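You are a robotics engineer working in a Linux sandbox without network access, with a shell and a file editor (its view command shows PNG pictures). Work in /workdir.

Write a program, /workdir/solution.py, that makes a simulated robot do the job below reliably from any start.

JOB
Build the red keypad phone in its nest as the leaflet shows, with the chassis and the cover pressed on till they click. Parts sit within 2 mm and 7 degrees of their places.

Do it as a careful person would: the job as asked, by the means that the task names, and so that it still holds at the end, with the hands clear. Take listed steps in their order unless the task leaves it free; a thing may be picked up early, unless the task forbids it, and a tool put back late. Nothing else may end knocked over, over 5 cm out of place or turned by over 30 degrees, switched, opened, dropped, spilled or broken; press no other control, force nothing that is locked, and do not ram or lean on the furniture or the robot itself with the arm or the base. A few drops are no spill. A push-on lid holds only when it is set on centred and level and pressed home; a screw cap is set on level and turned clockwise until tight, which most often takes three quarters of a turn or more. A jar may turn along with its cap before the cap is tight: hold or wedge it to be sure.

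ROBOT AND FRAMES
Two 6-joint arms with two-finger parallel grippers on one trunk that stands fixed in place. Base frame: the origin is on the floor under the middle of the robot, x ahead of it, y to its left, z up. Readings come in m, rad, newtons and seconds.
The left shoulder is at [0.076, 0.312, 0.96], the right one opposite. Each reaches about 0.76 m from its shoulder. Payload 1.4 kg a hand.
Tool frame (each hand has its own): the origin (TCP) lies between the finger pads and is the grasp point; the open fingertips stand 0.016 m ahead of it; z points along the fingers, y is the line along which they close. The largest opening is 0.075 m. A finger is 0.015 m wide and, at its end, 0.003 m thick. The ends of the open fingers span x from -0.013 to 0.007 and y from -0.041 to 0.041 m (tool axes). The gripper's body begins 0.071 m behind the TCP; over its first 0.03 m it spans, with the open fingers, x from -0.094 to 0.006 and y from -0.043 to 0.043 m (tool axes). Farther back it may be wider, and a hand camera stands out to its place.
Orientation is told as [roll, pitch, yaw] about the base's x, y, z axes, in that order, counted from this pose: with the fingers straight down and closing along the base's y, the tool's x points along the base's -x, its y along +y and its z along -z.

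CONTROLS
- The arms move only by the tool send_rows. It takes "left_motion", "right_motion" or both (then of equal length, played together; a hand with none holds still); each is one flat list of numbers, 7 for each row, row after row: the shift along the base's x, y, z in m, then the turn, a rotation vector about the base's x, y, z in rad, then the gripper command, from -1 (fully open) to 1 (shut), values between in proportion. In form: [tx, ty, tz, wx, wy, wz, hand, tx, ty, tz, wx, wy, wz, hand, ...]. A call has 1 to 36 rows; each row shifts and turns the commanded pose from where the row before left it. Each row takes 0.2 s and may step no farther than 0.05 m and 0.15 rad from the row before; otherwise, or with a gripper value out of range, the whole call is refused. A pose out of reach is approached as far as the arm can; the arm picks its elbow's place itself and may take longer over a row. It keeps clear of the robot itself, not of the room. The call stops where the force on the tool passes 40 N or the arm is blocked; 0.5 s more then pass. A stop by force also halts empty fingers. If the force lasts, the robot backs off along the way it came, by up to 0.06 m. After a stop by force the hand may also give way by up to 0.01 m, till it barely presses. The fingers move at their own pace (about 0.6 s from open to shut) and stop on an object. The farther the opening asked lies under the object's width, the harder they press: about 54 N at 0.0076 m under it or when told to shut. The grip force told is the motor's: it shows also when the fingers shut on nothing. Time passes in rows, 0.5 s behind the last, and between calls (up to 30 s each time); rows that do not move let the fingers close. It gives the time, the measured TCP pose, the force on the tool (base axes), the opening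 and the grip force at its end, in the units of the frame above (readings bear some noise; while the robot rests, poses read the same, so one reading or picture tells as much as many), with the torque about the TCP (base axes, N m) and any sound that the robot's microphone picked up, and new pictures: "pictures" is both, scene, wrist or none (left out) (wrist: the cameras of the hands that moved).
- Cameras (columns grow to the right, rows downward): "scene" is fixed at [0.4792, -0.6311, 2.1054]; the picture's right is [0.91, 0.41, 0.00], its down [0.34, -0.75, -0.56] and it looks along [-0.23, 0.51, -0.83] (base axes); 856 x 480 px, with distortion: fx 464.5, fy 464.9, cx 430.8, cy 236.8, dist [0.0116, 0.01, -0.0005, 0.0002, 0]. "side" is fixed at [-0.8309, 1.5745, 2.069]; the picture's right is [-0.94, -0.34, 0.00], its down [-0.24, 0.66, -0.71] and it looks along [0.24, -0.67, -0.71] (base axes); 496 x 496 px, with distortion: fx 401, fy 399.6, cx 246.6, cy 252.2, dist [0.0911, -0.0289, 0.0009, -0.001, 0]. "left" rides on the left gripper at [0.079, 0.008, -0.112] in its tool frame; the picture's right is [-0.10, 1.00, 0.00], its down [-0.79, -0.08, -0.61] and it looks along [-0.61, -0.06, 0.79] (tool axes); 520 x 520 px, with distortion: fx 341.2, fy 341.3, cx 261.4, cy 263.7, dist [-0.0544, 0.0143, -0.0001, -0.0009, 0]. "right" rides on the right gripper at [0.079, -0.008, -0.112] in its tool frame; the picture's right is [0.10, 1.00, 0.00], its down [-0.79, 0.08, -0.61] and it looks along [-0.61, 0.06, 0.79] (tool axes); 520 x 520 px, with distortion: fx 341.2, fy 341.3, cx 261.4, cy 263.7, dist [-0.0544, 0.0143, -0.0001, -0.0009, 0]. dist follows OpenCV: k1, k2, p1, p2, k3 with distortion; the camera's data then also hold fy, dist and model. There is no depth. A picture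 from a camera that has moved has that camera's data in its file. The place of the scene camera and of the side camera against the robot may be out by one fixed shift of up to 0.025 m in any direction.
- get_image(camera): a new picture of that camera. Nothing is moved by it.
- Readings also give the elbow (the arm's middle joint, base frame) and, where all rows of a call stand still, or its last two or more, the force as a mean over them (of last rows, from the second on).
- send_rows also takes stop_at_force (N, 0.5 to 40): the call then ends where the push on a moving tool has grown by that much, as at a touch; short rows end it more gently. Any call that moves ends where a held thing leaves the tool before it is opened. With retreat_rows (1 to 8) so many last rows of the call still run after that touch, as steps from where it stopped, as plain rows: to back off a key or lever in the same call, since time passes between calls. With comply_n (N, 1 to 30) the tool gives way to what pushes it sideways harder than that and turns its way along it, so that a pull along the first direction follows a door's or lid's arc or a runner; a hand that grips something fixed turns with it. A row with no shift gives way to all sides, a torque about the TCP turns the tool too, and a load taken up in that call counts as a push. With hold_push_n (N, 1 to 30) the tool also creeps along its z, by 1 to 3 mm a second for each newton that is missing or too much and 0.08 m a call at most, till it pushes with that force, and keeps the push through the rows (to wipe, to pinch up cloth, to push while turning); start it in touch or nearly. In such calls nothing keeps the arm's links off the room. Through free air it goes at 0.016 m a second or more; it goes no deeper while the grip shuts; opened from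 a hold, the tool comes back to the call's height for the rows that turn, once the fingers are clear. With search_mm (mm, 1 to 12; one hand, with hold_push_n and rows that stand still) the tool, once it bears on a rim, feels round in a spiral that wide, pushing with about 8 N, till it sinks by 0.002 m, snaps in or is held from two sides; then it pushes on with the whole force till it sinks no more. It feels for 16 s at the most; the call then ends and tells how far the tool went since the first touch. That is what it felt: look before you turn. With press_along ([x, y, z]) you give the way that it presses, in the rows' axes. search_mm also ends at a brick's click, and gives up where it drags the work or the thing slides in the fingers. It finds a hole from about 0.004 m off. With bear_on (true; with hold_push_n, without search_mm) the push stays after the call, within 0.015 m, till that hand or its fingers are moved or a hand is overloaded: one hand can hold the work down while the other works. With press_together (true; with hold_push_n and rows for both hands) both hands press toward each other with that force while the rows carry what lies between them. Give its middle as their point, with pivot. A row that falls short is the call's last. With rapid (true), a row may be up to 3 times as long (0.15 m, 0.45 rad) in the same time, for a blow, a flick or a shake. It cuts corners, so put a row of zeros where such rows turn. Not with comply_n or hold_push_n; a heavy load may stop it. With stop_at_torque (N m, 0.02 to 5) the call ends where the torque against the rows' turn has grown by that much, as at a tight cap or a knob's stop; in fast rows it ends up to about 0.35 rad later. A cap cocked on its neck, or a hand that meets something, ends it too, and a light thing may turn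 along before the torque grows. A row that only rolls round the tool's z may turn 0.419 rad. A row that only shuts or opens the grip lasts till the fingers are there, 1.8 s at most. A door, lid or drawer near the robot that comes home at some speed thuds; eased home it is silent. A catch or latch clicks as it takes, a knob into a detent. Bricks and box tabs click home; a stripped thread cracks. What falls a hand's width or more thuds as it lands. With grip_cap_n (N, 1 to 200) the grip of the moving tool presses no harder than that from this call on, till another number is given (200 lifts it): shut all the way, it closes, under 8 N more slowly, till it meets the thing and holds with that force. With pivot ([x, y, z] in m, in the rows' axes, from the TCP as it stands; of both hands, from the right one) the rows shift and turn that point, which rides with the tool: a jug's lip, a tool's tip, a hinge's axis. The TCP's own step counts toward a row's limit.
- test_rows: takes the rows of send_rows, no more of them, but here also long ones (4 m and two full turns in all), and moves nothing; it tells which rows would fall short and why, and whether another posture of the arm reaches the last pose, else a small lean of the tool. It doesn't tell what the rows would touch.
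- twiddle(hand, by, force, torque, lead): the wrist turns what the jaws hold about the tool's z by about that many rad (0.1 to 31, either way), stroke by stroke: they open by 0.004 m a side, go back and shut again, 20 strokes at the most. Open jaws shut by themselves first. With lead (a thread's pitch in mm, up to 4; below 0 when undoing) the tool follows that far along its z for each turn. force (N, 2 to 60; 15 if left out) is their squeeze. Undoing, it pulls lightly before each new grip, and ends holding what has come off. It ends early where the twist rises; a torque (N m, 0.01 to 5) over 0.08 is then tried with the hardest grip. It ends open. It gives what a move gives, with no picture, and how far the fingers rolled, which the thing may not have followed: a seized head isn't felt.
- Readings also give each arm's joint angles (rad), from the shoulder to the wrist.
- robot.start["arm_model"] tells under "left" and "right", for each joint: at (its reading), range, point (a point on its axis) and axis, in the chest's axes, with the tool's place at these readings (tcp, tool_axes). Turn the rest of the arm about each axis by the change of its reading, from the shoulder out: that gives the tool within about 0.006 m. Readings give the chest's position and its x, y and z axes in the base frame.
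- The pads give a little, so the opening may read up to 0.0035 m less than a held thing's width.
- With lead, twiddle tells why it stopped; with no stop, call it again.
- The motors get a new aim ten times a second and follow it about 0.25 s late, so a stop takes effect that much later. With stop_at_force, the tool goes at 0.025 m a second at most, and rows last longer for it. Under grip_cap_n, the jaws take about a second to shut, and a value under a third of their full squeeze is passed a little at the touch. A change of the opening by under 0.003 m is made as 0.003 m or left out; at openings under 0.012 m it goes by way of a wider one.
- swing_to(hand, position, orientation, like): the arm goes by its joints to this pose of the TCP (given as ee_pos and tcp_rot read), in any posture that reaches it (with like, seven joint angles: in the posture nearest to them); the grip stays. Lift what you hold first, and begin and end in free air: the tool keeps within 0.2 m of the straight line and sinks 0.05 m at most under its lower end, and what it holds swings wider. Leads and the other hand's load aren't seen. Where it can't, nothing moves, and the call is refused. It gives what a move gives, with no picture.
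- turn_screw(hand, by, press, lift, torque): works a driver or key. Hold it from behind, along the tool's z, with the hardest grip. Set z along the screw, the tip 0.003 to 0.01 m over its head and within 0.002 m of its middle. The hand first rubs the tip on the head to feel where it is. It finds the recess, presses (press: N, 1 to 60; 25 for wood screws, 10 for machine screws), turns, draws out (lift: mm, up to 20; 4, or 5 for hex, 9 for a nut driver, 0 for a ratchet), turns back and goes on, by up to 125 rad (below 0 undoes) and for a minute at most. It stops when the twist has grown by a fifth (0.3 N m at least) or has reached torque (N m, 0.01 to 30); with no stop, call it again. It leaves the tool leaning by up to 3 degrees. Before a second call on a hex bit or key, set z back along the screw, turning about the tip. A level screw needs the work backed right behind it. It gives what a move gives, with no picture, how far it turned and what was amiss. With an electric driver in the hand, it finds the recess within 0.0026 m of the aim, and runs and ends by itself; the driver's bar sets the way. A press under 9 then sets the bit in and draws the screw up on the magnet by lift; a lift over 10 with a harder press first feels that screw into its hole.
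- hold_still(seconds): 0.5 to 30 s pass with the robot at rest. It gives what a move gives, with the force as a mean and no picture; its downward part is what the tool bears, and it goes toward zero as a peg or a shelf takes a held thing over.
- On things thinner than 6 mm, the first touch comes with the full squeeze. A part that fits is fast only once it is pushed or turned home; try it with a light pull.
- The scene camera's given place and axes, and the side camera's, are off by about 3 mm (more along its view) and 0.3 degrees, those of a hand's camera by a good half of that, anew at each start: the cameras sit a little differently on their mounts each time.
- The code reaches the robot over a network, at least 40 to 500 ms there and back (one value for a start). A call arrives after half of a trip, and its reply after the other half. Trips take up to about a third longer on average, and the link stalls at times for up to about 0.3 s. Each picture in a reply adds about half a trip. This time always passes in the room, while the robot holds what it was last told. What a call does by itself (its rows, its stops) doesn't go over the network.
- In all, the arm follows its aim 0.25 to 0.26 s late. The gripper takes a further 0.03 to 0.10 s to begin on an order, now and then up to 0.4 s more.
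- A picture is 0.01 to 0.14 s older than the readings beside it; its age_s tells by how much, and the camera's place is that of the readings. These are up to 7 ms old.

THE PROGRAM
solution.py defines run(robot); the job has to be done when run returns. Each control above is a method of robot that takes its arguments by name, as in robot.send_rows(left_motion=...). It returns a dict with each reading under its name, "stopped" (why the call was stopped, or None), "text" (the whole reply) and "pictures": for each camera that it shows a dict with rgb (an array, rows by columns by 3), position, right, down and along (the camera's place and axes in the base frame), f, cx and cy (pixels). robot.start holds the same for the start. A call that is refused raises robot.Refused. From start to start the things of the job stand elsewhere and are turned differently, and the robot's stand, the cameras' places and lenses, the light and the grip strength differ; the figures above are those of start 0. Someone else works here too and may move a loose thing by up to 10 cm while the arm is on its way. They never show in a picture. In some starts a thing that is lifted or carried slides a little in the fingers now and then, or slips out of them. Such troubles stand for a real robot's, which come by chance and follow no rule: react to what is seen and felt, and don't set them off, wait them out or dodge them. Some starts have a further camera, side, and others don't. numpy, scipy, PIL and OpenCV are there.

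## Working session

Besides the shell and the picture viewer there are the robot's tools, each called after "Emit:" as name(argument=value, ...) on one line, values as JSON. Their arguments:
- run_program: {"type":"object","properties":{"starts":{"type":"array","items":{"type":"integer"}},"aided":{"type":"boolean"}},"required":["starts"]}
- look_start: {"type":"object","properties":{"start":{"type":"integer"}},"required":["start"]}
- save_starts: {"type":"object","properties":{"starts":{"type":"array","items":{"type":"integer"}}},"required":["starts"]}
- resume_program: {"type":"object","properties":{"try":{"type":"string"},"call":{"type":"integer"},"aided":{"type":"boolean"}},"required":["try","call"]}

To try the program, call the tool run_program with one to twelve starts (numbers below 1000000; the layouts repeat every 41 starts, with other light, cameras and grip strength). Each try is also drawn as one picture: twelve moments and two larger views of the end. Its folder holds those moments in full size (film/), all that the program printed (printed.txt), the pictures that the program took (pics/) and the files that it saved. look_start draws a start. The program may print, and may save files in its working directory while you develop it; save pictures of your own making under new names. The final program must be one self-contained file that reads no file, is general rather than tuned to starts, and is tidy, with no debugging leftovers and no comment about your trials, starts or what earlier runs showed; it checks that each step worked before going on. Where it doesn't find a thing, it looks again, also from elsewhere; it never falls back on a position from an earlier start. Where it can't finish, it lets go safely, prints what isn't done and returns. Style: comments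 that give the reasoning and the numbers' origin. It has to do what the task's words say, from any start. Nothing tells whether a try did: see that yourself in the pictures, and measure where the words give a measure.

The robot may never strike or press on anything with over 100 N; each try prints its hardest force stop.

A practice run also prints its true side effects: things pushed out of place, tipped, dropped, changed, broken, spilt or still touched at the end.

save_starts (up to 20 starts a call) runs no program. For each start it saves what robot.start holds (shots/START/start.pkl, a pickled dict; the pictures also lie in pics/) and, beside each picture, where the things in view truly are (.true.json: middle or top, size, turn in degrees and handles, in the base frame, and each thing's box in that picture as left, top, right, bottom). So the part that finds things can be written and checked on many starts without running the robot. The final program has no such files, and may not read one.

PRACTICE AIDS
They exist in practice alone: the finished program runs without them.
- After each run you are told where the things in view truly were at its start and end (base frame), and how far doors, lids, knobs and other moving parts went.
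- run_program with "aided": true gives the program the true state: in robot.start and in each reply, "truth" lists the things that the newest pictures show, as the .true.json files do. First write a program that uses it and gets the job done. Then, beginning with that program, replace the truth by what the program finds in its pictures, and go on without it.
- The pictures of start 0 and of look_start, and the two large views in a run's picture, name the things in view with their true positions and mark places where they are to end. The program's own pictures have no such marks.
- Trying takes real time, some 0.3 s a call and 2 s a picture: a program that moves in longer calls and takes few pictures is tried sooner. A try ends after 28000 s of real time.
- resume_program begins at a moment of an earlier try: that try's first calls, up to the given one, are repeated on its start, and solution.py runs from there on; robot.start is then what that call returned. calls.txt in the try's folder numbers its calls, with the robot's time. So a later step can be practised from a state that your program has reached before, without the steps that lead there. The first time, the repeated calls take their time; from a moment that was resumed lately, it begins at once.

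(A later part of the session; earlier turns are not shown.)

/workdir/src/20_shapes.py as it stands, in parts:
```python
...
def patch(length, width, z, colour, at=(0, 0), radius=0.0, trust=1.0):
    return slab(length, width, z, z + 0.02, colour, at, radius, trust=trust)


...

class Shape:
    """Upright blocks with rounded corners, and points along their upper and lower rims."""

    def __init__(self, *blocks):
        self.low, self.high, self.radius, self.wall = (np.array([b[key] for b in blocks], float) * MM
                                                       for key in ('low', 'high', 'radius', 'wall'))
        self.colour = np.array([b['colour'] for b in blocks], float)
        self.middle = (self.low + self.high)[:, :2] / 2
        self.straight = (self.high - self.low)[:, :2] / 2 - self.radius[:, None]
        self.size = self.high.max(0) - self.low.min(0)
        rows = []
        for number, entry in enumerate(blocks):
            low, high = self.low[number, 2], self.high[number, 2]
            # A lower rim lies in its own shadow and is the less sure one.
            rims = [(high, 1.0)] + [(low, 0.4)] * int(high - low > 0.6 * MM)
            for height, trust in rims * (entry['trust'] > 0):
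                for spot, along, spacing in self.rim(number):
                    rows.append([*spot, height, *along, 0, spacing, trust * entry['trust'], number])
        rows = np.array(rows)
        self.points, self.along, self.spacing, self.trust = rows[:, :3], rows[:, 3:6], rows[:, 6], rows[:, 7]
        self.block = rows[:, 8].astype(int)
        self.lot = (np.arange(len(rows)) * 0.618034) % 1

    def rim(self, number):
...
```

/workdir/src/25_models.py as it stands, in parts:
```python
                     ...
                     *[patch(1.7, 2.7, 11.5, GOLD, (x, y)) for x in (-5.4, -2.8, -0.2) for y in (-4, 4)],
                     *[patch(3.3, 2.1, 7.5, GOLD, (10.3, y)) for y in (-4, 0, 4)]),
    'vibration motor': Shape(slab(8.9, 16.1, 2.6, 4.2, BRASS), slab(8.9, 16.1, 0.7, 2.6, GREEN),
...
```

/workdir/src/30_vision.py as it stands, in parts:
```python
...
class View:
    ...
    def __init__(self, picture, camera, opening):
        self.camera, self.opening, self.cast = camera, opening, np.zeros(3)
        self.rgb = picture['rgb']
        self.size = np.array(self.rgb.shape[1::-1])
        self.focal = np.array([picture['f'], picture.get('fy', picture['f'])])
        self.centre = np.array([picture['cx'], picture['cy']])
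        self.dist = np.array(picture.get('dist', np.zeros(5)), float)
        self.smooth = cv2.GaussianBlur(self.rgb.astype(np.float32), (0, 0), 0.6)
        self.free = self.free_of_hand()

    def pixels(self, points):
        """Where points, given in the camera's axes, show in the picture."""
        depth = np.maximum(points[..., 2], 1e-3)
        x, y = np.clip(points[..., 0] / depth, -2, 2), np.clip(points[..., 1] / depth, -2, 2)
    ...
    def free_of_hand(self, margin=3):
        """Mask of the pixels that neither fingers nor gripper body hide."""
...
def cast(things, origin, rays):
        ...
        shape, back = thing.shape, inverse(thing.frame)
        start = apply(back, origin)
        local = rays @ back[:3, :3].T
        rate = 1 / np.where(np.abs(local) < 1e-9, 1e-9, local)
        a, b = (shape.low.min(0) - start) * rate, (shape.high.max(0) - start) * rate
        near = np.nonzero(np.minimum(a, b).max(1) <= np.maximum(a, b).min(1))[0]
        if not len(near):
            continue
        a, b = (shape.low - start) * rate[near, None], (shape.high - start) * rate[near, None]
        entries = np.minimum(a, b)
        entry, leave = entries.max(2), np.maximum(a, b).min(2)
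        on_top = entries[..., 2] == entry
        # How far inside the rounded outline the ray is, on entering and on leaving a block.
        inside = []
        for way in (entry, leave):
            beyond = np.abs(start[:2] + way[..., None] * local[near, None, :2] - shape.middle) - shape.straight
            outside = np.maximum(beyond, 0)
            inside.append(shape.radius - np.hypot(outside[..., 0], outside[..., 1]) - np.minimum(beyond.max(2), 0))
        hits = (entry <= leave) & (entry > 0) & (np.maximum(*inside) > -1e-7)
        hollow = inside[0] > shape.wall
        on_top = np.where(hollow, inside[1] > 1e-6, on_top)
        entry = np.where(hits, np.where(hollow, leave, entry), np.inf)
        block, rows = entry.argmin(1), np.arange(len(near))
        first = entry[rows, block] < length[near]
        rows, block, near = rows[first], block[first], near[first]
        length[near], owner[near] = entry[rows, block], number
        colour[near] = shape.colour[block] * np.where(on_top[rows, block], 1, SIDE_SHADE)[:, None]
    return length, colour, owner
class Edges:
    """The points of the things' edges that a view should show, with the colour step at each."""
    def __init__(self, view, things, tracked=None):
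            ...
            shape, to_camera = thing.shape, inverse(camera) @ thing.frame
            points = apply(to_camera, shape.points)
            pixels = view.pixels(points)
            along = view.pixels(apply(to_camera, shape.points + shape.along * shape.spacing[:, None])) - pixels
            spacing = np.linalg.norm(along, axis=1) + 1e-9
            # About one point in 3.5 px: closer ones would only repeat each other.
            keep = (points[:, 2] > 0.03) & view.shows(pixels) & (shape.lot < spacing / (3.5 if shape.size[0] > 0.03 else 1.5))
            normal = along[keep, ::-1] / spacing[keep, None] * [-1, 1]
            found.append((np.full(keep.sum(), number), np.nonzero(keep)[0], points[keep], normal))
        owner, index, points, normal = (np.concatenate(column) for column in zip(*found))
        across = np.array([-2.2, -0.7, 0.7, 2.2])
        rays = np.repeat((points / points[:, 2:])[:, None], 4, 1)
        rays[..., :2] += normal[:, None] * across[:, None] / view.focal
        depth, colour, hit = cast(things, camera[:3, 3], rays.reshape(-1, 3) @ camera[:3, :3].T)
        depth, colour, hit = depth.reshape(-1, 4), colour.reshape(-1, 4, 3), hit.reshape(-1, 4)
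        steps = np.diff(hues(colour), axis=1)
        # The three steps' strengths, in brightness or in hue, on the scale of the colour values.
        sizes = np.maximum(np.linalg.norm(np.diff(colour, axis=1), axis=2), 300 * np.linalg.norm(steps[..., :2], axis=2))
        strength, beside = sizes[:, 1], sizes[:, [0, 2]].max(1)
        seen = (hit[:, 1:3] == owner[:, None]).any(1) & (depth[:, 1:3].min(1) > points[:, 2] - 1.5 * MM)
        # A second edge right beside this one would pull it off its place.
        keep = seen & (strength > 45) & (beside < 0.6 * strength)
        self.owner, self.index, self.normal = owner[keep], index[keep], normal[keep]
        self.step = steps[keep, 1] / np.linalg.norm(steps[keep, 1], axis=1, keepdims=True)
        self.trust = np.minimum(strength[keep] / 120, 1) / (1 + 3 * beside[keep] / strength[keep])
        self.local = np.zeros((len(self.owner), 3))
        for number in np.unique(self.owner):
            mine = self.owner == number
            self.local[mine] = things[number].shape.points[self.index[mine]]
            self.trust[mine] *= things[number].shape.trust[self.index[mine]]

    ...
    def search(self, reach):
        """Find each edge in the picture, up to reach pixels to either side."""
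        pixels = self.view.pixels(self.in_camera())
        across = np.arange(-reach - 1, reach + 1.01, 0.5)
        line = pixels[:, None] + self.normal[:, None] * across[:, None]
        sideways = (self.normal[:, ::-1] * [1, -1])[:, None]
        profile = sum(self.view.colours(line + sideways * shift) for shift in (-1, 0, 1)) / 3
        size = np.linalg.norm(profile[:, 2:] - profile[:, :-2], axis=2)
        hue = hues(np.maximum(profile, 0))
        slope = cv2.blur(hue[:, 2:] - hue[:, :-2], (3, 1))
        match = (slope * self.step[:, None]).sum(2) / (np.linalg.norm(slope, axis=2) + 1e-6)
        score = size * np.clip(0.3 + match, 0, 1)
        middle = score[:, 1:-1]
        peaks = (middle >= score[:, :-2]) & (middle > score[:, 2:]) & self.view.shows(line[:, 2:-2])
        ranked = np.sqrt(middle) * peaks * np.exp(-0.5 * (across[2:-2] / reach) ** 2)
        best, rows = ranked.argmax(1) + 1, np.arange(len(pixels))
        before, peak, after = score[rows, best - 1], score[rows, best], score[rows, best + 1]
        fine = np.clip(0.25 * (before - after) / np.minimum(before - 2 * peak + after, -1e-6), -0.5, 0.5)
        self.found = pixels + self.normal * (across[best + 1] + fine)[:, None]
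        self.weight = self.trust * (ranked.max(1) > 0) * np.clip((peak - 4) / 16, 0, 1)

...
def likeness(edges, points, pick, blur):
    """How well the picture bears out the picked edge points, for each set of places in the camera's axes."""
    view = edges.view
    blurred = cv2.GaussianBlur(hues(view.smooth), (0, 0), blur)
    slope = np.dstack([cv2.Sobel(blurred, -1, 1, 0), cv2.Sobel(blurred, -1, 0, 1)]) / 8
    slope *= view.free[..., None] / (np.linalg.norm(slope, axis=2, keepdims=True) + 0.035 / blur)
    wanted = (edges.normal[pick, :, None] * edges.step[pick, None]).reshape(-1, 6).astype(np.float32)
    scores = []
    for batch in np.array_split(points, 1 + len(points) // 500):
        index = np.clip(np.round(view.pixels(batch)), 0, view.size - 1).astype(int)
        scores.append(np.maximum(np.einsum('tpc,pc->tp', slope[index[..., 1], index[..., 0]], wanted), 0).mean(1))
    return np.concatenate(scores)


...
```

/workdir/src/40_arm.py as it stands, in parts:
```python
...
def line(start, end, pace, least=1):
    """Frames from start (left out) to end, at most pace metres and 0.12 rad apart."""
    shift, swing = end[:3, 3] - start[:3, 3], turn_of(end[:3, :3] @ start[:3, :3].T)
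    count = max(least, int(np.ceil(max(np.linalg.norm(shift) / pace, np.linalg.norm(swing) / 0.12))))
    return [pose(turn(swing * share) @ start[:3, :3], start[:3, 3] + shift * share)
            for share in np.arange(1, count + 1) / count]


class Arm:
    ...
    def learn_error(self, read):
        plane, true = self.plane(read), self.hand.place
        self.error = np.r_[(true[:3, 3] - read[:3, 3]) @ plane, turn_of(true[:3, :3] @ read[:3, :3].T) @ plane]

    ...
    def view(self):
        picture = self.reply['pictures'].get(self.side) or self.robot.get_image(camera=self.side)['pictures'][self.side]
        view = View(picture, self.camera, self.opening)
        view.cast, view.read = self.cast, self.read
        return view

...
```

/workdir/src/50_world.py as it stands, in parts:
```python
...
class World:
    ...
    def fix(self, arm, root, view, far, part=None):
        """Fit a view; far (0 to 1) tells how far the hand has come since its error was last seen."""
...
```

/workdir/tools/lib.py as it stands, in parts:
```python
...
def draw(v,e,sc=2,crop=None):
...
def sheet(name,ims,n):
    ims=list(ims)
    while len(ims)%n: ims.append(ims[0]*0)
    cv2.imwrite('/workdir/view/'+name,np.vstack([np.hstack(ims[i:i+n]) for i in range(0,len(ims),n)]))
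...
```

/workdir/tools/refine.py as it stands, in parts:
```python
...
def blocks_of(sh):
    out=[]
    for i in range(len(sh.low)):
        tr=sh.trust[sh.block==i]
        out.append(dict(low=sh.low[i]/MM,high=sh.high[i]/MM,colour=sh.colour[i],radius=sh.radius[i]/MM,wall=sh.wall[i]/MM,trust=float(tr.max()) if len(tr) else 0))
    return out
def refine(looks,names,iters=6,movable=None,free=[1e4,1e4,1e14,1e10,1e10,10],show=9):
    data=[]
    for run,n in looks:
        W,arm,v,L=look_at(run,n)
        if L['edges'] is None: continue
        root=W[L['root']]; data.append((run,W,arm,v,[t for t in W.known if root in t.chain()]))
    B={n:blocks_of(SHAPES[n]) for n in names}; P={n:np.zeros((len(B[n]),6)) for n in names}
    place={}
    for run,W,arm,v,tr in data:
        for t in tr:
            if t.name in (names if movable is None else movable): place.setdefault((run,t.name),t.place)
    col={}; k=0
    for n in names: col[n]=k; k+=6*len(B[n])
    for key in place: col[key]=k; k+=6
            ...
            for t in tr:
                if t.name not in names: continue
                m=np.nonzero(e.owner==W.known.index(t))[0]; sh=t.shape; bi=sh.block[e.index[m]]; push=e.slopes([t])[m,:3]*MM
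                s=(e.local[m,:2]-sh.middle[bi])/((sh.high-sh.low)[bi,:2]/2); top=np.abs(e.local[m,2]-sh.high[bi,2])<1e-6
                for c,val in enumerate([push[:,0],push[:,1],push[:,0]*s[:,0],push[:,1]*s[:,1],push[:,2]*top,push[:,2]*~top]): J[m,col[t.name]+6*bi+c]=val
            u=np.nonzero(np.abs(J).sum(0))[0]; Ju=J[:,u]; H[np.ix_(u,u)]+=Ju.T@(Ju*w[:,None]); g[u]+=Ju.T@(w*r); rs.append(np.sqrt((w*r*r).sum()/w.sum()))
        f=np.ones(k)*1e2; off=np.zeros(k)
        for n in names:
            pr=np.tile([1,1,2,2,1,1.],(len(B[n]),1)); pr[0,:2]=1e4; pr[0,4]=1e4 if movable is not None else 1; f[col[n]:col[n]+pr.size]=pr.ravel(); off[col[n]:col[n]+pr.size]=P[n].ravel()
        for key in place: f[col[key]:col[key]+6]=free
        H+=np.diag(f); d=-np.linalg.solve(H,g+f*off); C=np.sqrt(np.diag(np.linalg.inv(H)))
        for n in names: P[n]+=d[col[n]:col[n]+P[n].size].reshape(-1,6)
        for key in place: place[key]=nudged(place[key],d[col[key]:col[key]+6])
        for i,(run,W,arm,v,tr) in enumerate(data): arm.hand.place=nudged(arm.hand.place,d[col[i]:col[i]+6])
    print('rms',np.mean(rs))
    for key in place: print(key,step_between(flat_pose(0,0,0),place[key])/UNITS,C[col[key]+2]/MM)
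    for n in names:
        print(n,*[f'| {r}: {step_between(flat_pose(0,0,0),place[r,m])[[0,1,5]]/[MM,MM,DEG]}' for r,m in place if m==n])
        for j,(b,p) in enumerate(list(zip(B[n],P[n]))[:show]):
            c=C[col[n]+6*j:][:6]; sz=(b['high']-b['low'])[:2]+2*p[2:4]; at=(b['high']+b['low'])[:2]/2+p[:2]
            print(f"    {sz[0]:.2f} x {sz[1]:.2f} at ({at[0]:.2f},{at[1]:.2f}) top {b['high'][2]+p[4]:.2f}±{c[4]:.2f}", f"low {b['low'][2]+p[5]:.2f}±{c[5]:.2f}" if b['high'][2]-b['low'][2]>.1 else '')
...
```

View /workdir/view/p.png

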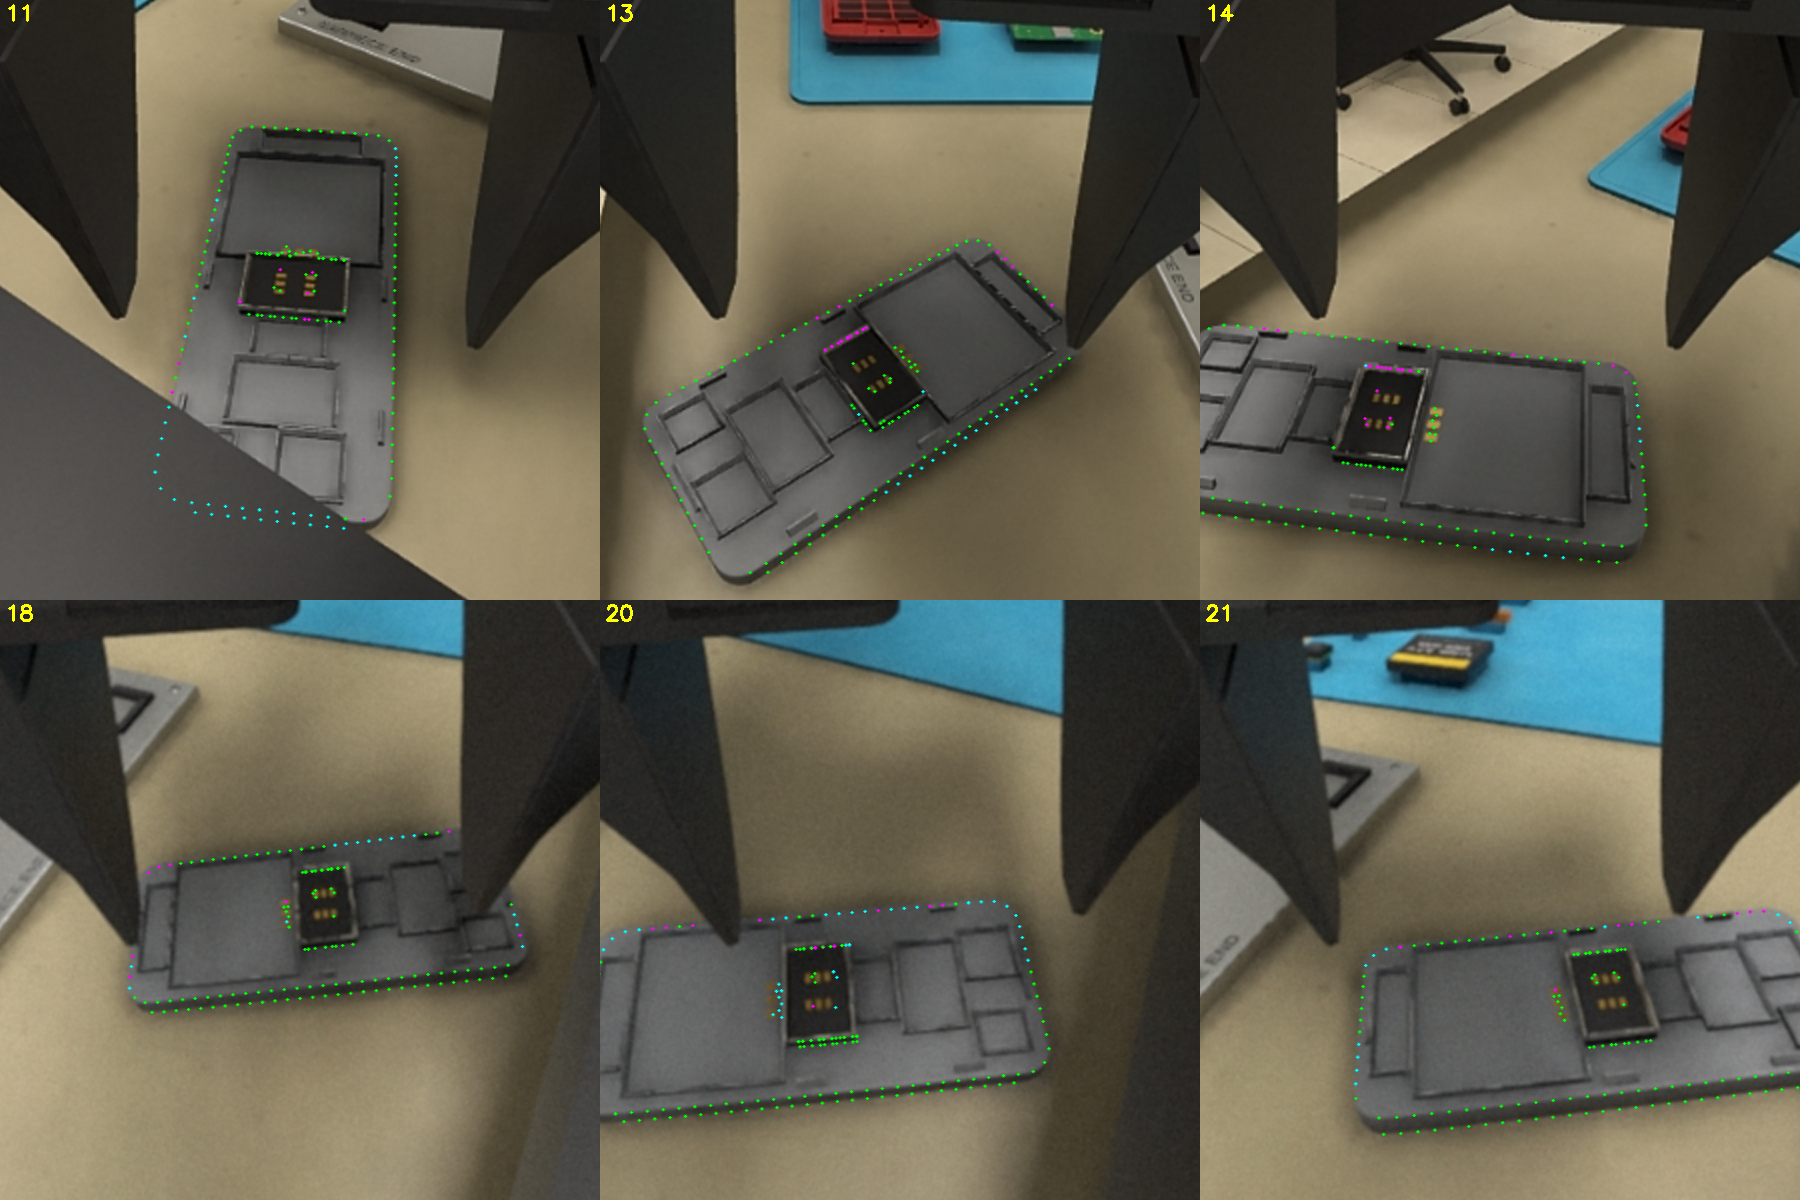

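```bash
cd /workdir && export OMP_NUM_THREADS=1 OPENBLAS_NUM_THREADS=1; python - <<'EOF'
s=open('/workdir/src/20_shapes.py').read()
s=s.replace('''class Shape:''','''def ridge(length, width, z, at):
    """The thin wall round a pocket, which shows as a dark line."""
    return patch(length, width, z, None, at, trust=0.6)


class Shape:''')
s=s.replace("""        self.colour = np.array([b['colour'] for b in blocks], float)
""","""        self.colour = np.array([b['colour'] for b in blocks if b['colour'] is not None], float)
""")
s=s.replace("""        self.block = rows[:, 8].astype(int)
""","""        self.block = rows[:, 8].astype(int)
        self.lines = self.block >= len(self.colour)
""")
open('/workdir/src/20_shapes.py','w').write(s)

s=open('/workdir/src/30_vision.py').read()
s=s.replace("""        a, b = (shape.low - start) * rate[near, None], (shape.high - start) * rate[near, None]
""","""        low, high, middle, straight, radius, wall = (values[:len(shape.colour)] for values in (
            shape.low, shape.high, shape.middle, shape.straight, shape.radius, shape.wall))
        a, b = (low - start) * rate[near, None], (high - start) * rate[near, None]
""")
s=s.replace("local[near, None, :2] - shape.middle) - shape.straight","local[near, None, :2] - middle) - straight")
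s=s.replace("inside.append(shape.radius - np.hypot","inside.append(radius - np.hypot").replace("hollow = inside[0] > shape.wall","hollow = inside[0] > wall")
s=s.replace("""            found.append((np.full(keep.sum(), number), np.nonzero(keep)[0], points[keep], normal))
        owner, index, points, normal = (np.concatenate(column) for column in zip(*found))""",
"""            found.append((np.full(keep.sum(), number), np.nonzero(keep)[0], points[keep], normal, shape.lines[keep]))
        owner, index, points, normal, lines = (np.concatenate(column) for column in zip(*found))""")
s=s.replace("""        keep = seen & (strength > 45) & (beside < 0.6 * strength)
""","""        keep = seen & np.where(lines, sizes.max(1) < 45, (strength > 45) & (beside < 0.6 * strength))
        strength[lines] = 120
""")
s=s.replace("""        self.step = steps[keep, 1] / np.linalg.norm(steps[keep, 1], axis=1, keepdims=True)
""","""        self.lines = lines[keep]
        self.step = steps[keep, 1] / (np.linalg.norm(steps[keep, 1], axis=1, keepdims=True) + 1e-9)
""")
s=s.replace("""        score = size * np.clip(0.3 + match, 0, 1)
""","""        score = size * np.clip(0.3 + match, 0, 1)
        if self.lines.any():
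            grid = line[self.lines, 1:-1].astype(np.float32)
            score[self.lines] = cv2.remap(self.view.darkness, grid[..., 0], grid[..., 1], cv2.INTER_CUBIC).clip(0)
""")
s=s.replace("""        self.free = self.free_of_hand()
""","""        self.free = self.free_of_hand()
        # How much darker a pixel is than its surroundings, scaled to compare with the step at an edge.
        light = np.log(self.smooth.mean(2) + 12)
        self.darkness = 250 * (cv2.GaussianBlur(light, (0, 0), 2.5) - cv2.GaussianBlur(light, (0, 0), 0.9))
""")
s=s.replace("""    wanted = (edges.normal[pick, :, None] * edges.step[pick, None]).reshape(-1, 6).astype(np.float32)
""","""    dark = cv2.GaussianBlur(view.darkness.clip(0), (0, 0), 0.7 * blur)
    slope = np.dstack([slope, view.free * dark / (dark + 10)])
    wanted = np.c_[(edges.normal[pick, :, None] * edges.step[pick, None]).reshape(-1, 6), edges.lines[pick]]
    wanted = wanted.astype(np.float32)
""")
open('/workdir/src/30_vision.py','w').write(s)
s=open('/workdir/src/25_models.py').read()
s=s.replace("""for y in (-4, 0, 4)]),""","""for y in (-4, 0, 4)],
                     ridge(13.3, 11.3, 7.8, (-50.6, 15.6)), ridge(15.3, 15.3, 7.8, (-50.6, -8)),
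                     ridge(17.3, 26.3, 7.8, (-33, 0)), ridge(11.3, 18.3, 7.8, (-17.8, 0)),
                     ridge(40.3, 46.3, 7.8, (27.6, 0)), ridge(9.3, 32.3, 7.8, (53.6, 0))),""")
open('/workdir/src/25_models.py','w').write(s)
s=open('/workdir/tools/refine.py').read()
s=s.replace("colour=sh.colour[i],","colour=sh.colour[i] if i<len(sh.colour) else None,")
s=s.replace("show=9):","show=9,ties=(),refit=False):")
s=s.replace("        root=W[L['root']];","        if refit:\n            arm.learn_error(v.read)\n            if not W.fix(arm,W[L['root']],v,.1): continue\n        root=W[L['root']];")
s=s.replace("        H+=np.diag(f);","""        for n,i,j,sg in ties:
            for c in range(6):
                if sg[c]==0: continue
                a,b=col[n]+6*i+c,col[n]+6*j+c; H[a,a]+=1e4; H[b,b]+=1e4; H[a,b]-=1e4*sg[c]; H[b,a]-=1e4*sg[c]; r=off[a]-sg[c]*off[b]; g[a]+=1e4*r; g[b]-=1e4*r*sg[c]
        H+=np.diag(f);""")
s=s.replace("pr[0,4]=1e4 if movable is not None else 1;","pr[0,2:5]=1e4 if movable is not None and n!='nest' else pr[0,2:5];")
s=s.replace("    print('rms',np.mean(rs))","    print('rms',np.mean(rs)); refine.data=data")
open('/workdir/tools/refine.py','w').write(s)
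EOF
cat > tools/r2.py <<'EOF'
from refine import *
Z=[0,0,0,0,1,0]; S=[1,1,1,1,1,1]
refine([('016',n) for n in (12,13,14,17,18,19,20,21)]+[('015',n) for n in(78,79,80,81)]+[('014',26)],['chassis'],movable=[],show=20,refit=True,
  ties=[('chassis',12,j,Z) for j in range(13,18)]+[('chassis',3,j,S) for j in range(4,9)]+[('chassis',9,j,S) for j in (10,11)]+[('chassis',1,2,[1,1,1,1,0,0])])
ims=[]
for run,W,arm,v,tr in refine.data[:9]:
    e=Edges(v,W.known,tr); e.search(2); ims.append(draw(v,e,2,(110,60,410,330)))
sheet('p.png',ims[1:7],3)
m=lambda x,y:[x,y,1,1,1,1]
refine([('016',n) for n in (7,8,9,10,22,23,24,25,26,29,32,38)]+[('015',n) for n in (19,24,26,32,37,41,46,50)]+[('012',n) for n in(21,28,39,50,58)],['nest'],movable=['face shell'],free=[1e4]*3+[1e10,1e10,10],show=20,
  ties=[('nest',3,4,m(1,-1)),('nest',3,5,m(-1,1)),('nest',3,6,m(-1,-1)),('nest',7,8,m(1,-1)),('nest',7,9,m(-1,1)),('nest',7,10,m(-1,-1)),('nest',3,7,Z)])
refine([('016',15),('014',29),('014',31)],['battery cover'],movable=[])
EOF
python tools/r2.py
```

```text
rms 0.2318132766623167
chassis
    124.00 x 54.00 at (-0.00,0.00) top 7.10±0.01 low 0.01±0.07
    17.40 x 28.61 at (-2.48,-0.02) top 11.00±1.00 low 8.09±0.20
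    17.50 x 28.71 at (-2.48,-0.02) top 12.14±0.98 low 11.00±1.00
    1.70 x 2.70 at (-5.40,-4.00) top 11.52±0.41 
    1.70 x 2.70 at (-5.40,4.00) top 11.52±0.41 
    1.70 x 2.70 at (-2.80,-4.00) top 11.52±0.41 
    1.70 x 2.70 at (-2.80,4.00) top 11.52±0.41 
    1.70 x 2.70 at (-0.20,-4.00) top 11.52±0.41 
    1.70 x 2.70 at (-0.20,4.00) top 11.52±0.41 
    3.27 x 2.14 at (10.72,-4.01) top 7.43±0.08 
    3.27 x 2.14 at (10.72,-0.01) top 7.43±0.08 
    3.27 x 2.14 at (10.72,3.99) top 7.43±0.08 
    13.45 x 11.03 at (-50.81,15.59) top 7.63±0.04 
    15.39 x 14.81 at (-50.79,-8.21) top 7.63±0.04 
    17.28 x 25.98 at (-33.08,-0.06) top 7.63±0.04 
    12.04 x 17.90 at (-18.28,-0.03) top 7.63±0.04 
    40.34 x 46.11 at (28.00,0.03) top 7.63±0.04 
    10.41 x 32.00 at (53.39,0.03) top 7.63±0.04 
rms 0.22155908112373218
('015', 'face shell') [0.07 0.25 7.62 0.   0.37 0.23] 0.23725985771318056
('012', 'face shell') [ 0.1   0.22  7.48  0.   -0.03 -0.04] 0.2378565482541915
nest
    163.50 x 91.70 at (0.00,0.00) top 8.05±1.00 low 0.00±1.00
    163.06 x 91.54 at (0.01,-0.08) top 7.58±0.25 
    9.05 x 51.86 at (-75.44,-0.02) top 9.10±0.24 
    24.84 x 4.74 at (-54.83,-29.99) top 11.48±0.24 low 8.15±0.24
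    24.84 x 4.76 at (-54.83,30.00) top 11.48±0.24 low 8.15±0.24
    24.84 x 4.76 at (54.83,-29.99) top 11.48±0.24 low 8.15±0.24
    24.84 x 4.73 at (54.83,29.99) top 11.48±0.24 low 8.15±0.24
    4.44 x 16.46 at (-65.01,-19.70) top 11.47±0.24 low 8.02±0.24
    4.42 x 16.46 at (-65.01,19.69) top 11.47±0.24 low 8.02±0.24
    4.47 x 16.45 at (65.01,-19.70) top 11.47±0.24 low 8.02±0.24
    4.44 x 16.45 at (65.01,19.70) top 11.47±0.24 low 8.02±0.24
rms 0.17283322395963308
battery cover
    124.00 x 53.99 at (0.00,0.00) top 8.10±0.01 low -0.22±0.15
    6.79 x 6.89 at (-50.62,15.53) top 9.14±0.11 
    9.21 x 9.14 at (-50.77,-8.21) top 9.52±0.12 
```

View /workdir/view/p.png

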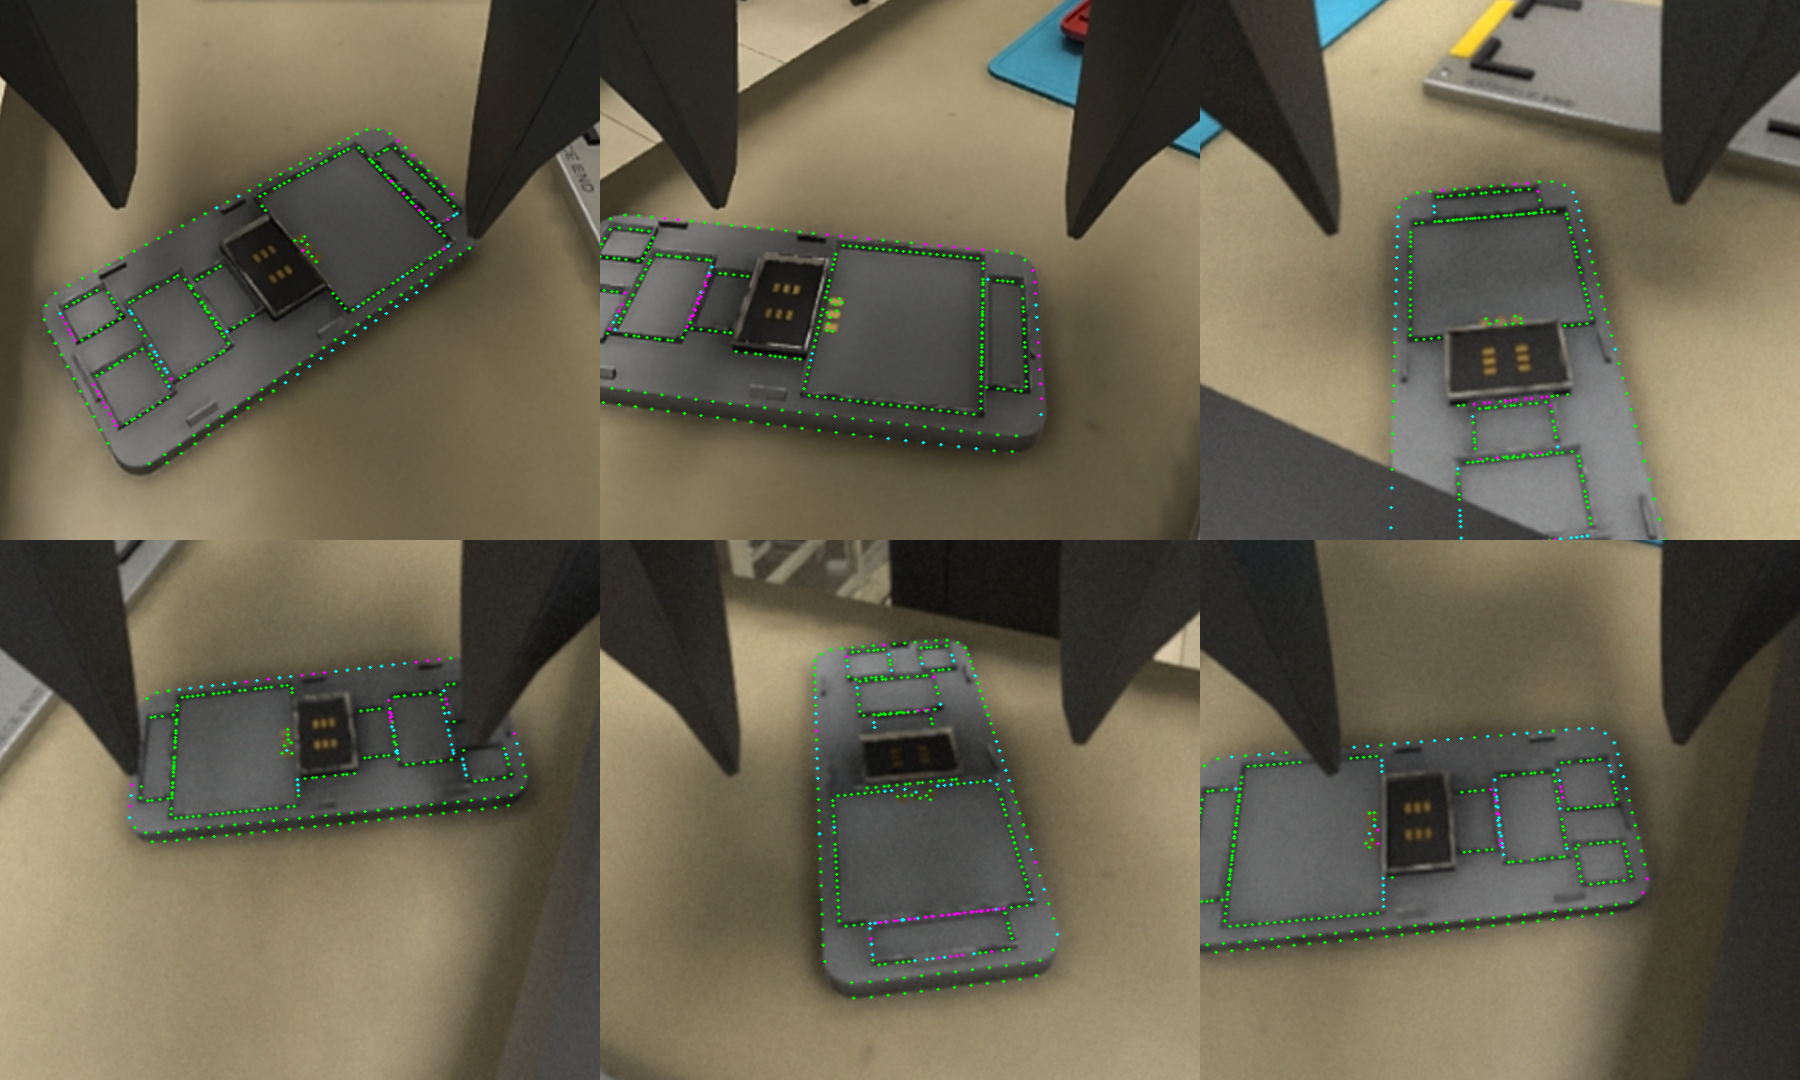

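```bash
cd /workdir && ls && ls src dev tools && wc -l src/*.py dev/*.py && cat build.sh && cat src/10_geom.py src/20_shapes.py
```

```text
build.sh
dev
pics
runs
shots
solution.py
src
start0
tools
view
dev:
hooks.py
photo.py
photo2.py
run1.py

src:
10_geom.py
20_shapes.py
25_models.py
30_vision.py
35_find.py
40_arm.py
50_world.py
60_plan.py
70_job.py

tools:
a1.py
a2.py
a3.py
a4.py
a5.py
a6.py
a7.py
agree.py
b1.py
b2.py
b3.py
ba.pkl
ba.py
boot.py
c1.pkl
c1.py
c2.py
c3.py
c4.py
c5.py
c6.py
c7.py
c8.py
crops.py
d1.py
d2.py
d3.py
dev.py
e1.py
e2.py
explib.py
fing.pkl
fing.py
kin.py
lib.py
looks.py
plot.py
r2.py
refine.py
   62 src/10_geom.py
   87 src/20_shapes.py
   50 src/25_models.py
  306 src/30_vision.py
  112 src/35_find.py
  208 src/40_arm.py
  171 src/50_world.py
   58 src/60_plan.py
   94 src/70_job.py
   54 dev/hooks.py
   13 dev/photo.py
   21 dev/photo2.py
   10 dev/run1.py
 1246 total
#!/bin/bash
# usage: build.sh "<python dict args>" [runner]
cd /workdir
{ cat src/[1-8]*.py; echo; echo "CONFIG = dict($1)"; cat dev/hooks.py; cat dev/${2:-run1}.py; } > solution.py
python -c "import ast;ast.parse(open('solution.py').read())"
from collections import namedtuple

import cv2
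import numpy as np
from scipy.spatial.transform import Rotation

MM = 0.001
DEG = np.pi / 180
UNITS = np.repeat([MM, DEG], 3)


# ---------------------------------------------------------------- geometry

def turn(vector):
    return Rotation.from_rotvec(vector).as_matrix()


def turn_of(matrix):
    return Rotation.from_matrix(matrix).as_rotvec()


def pose(rotation, position):
    frame = np.eye(4)
    frame[:3, :3], frame[:3, 3] = rotation, position
    return frame


def flat_pose(x, y, z, yaw=0.0):
    return pose(turn([0, 0, yaw]), [x, y, z])


def inverse(frame):
    return pose(frame[:3, :3].T, -frame[:3, :3].T @ frame[:3, 3])


def apply(frame, points):
    return np.asarray(points) @ frame[:3, :3].T + frame[:3, 3]


def nudged(frame, step):
    """The frame after a shift step[:3] and a turn step[3:] in its own axes."""
    return frame @ pose(turn(step[3:]), step[:3])


def step_between(start, end):
    """The step for which nudged(start, step) is end."""
    relative = inverse(start) @ end
    return np.r_[relative[:3, 3], turn_of(relative[:3, :3])]


def yaw_of(frame):
    return np.arctan2(frame[1, 0], frame[0, 0])


def wrapped(angle):
    return (angle + np.pi) % (2 * np.pi) - np.pi



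def nearest_turn(matrix):
    left, _, right = np.linalg.svd(matrix)
    return left @ right

# ------------------------------------------------------------------ shapes

BENCH_Z = 0.740
BENCH, BLUE, NAVY, TEAL = (195, 180, 145), (75, 170, 210), (55, 85, 165), (45, 120, 115)
RED, ORANGE, YELLOW, GREEN = (185, 55, 50), (230, 135, 45), (235, 195, 55), (45, 125, 65)
WHITE, STEEL, PLATE, GREY = (228, 228, 218), (195, 192, 185), (165, 165, 165), (140, 142, 150)
SMOKE, SLATE, BLACK = (70, 65, 65), (60, 60, 60), (40, 40, 42)
GOLD, BRASS = (215, 170, 70), (140, 105, 35)
SIDE_SHADE = 0.6


def slab(length, width, z0, z1, colour, at=(0, 0), radius=0.0, wall=np.inf, trust=1.0):
    """An upright block; with a wall it is open at the top, like a tray."""
    x, y = at
    return dict(low=(x - length / 2, y - width / 2, z0), high=(x + length / 2, y + width / 2, z1),
                colour=colour, radius=radius, wall=wall, trust=trust)


def patch(length, width, z, colour, at=(0, 0), radius=0.0, trust=1.0):
    return slab(length, width, z, z + 0.02, colour, at, radius, trust=trust)


def disc(diameter, z, colour, at=(0, 0), trust=1.0):
    return patch(diameter, diameter, z, colour, at, diameter / 2, trust)


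def ridge(length, width, z, at):
    """The thin wall round a pocket, which shows as a dark line."""
    return patch(length, width, z, None, at, trust=0.6)


class Shape:
    """Upright blocks with rounded corners, and points along their upper and lower rims."""

    def __init__(self, *blocks):
        self.low, self.high, self.radius, self.wall = (np.array([b[key] for b in blocks], float) * MM
                                                       for key in ('low', 'high', 'radius', 'wall'))
        self.colour = np.array([b['colour'] for b in blocks if b['colour'] is not None], float)
        self.middle = (self.low + self.high)[:, :2] / 2
        self.straight = (self.high - self.low)[:, :2] / 2 - self.radius[:, None]
        self.size = self.high.max(0) - self.low.min(0)
        rows = []
        for number, entry in enumerate(blocks):
            low, high = self.low[number, 2], self.high[number, 2]
            # A lower rim lies in its own shadow and is the less sure one.
            rims = [(high, 1.0)] + [(low, 0.4)] * int(high - low > 0.6 * MM)
            for height, trust in rims * (entry['trust'] > 0):
                for spot, along, spacing in self.rim(number):
                    rows.append([*spot, height, *along, 0, spacing, trust * entry['trust'], number])
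        rows = np.array(rows)
        self.points, self.along, self.spacing, self.trust = rows[:, :3], rows[:, 3:6], rows[:, 6], rows[:, 7]
        self.block = rows[:, 8].astype(int)
        self.lines = self.block >= len(self.colour)
        self.lot = (np.arange(len(rows)) * 0.618034) % 1

    def rim(self, number):
        middle, straight, radius = self.middle[number], self.straight[number], self.radius[number]
        spacing = np.clip((straight.max() + radius) / 12, 0.7 * MM, 4 * MM)
        for quarter in range(4):
            out = np.round([np.cos(quarter * np.pi / 2), np.sin(quarter * np.pi / 2)])
            along = np.array([-out[1], out[0]])
            half = straight @ np.abs(along) - (0.6 * MM if radius == 0 else 0)
            count = int(2 * half / spacing + 0.7)
            for share in (np.arange(count) + 0.5) / max(count, 1):
                yield middle + out * (straight + radius) + along * half * (2 * share - 1), along, spacing
            count = int(radius * np.pi / 2 / spacing + 0.3)
            for angle in (np.arange(count) + 0.5) / max(count, 1) * np.pi / 2:
                ray = out * np.cos(angle) + along * np.sin(angle)
                yield middle + (out + along) * straight + ray * radius, (-ray[1], ray[0]), spacing


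FINGER_PIECES = [
    [(5.4, 0, 15.1), (-6.3, 0, 15.1), (6.3, 2.5, 15.6), (-6.3, 2.5, 15.1), (6.4, 7.4, -12.2), (6.4, 0, -12.2),
     (-26.2, 0, -12.2)],
    [(6.4, 7.4, -12.2), (6.4, 0, -12.2), (-26.2, 0, -12.2), (6.8, 25.5, -57), (6.8, 0, -57), (-58, 0, -57),
     (-20, 27, -57)]]
FINGER_OUTLINE = [(5.39, 0, 15.09), (-6.28, 0, 15.08), (-35.6, 0, -25), (6.26, 2.51, 15.56), (6.35, 7.35, -12.16),
                  (6.74, 20.63, -45)]
BODY_BELOW = 0.29


def finger_points(points, side, opening):
    points = np.array(points, float) * MM
    points[:, 1] = side * (points[:, 1] + opening / 2)
    return points
```

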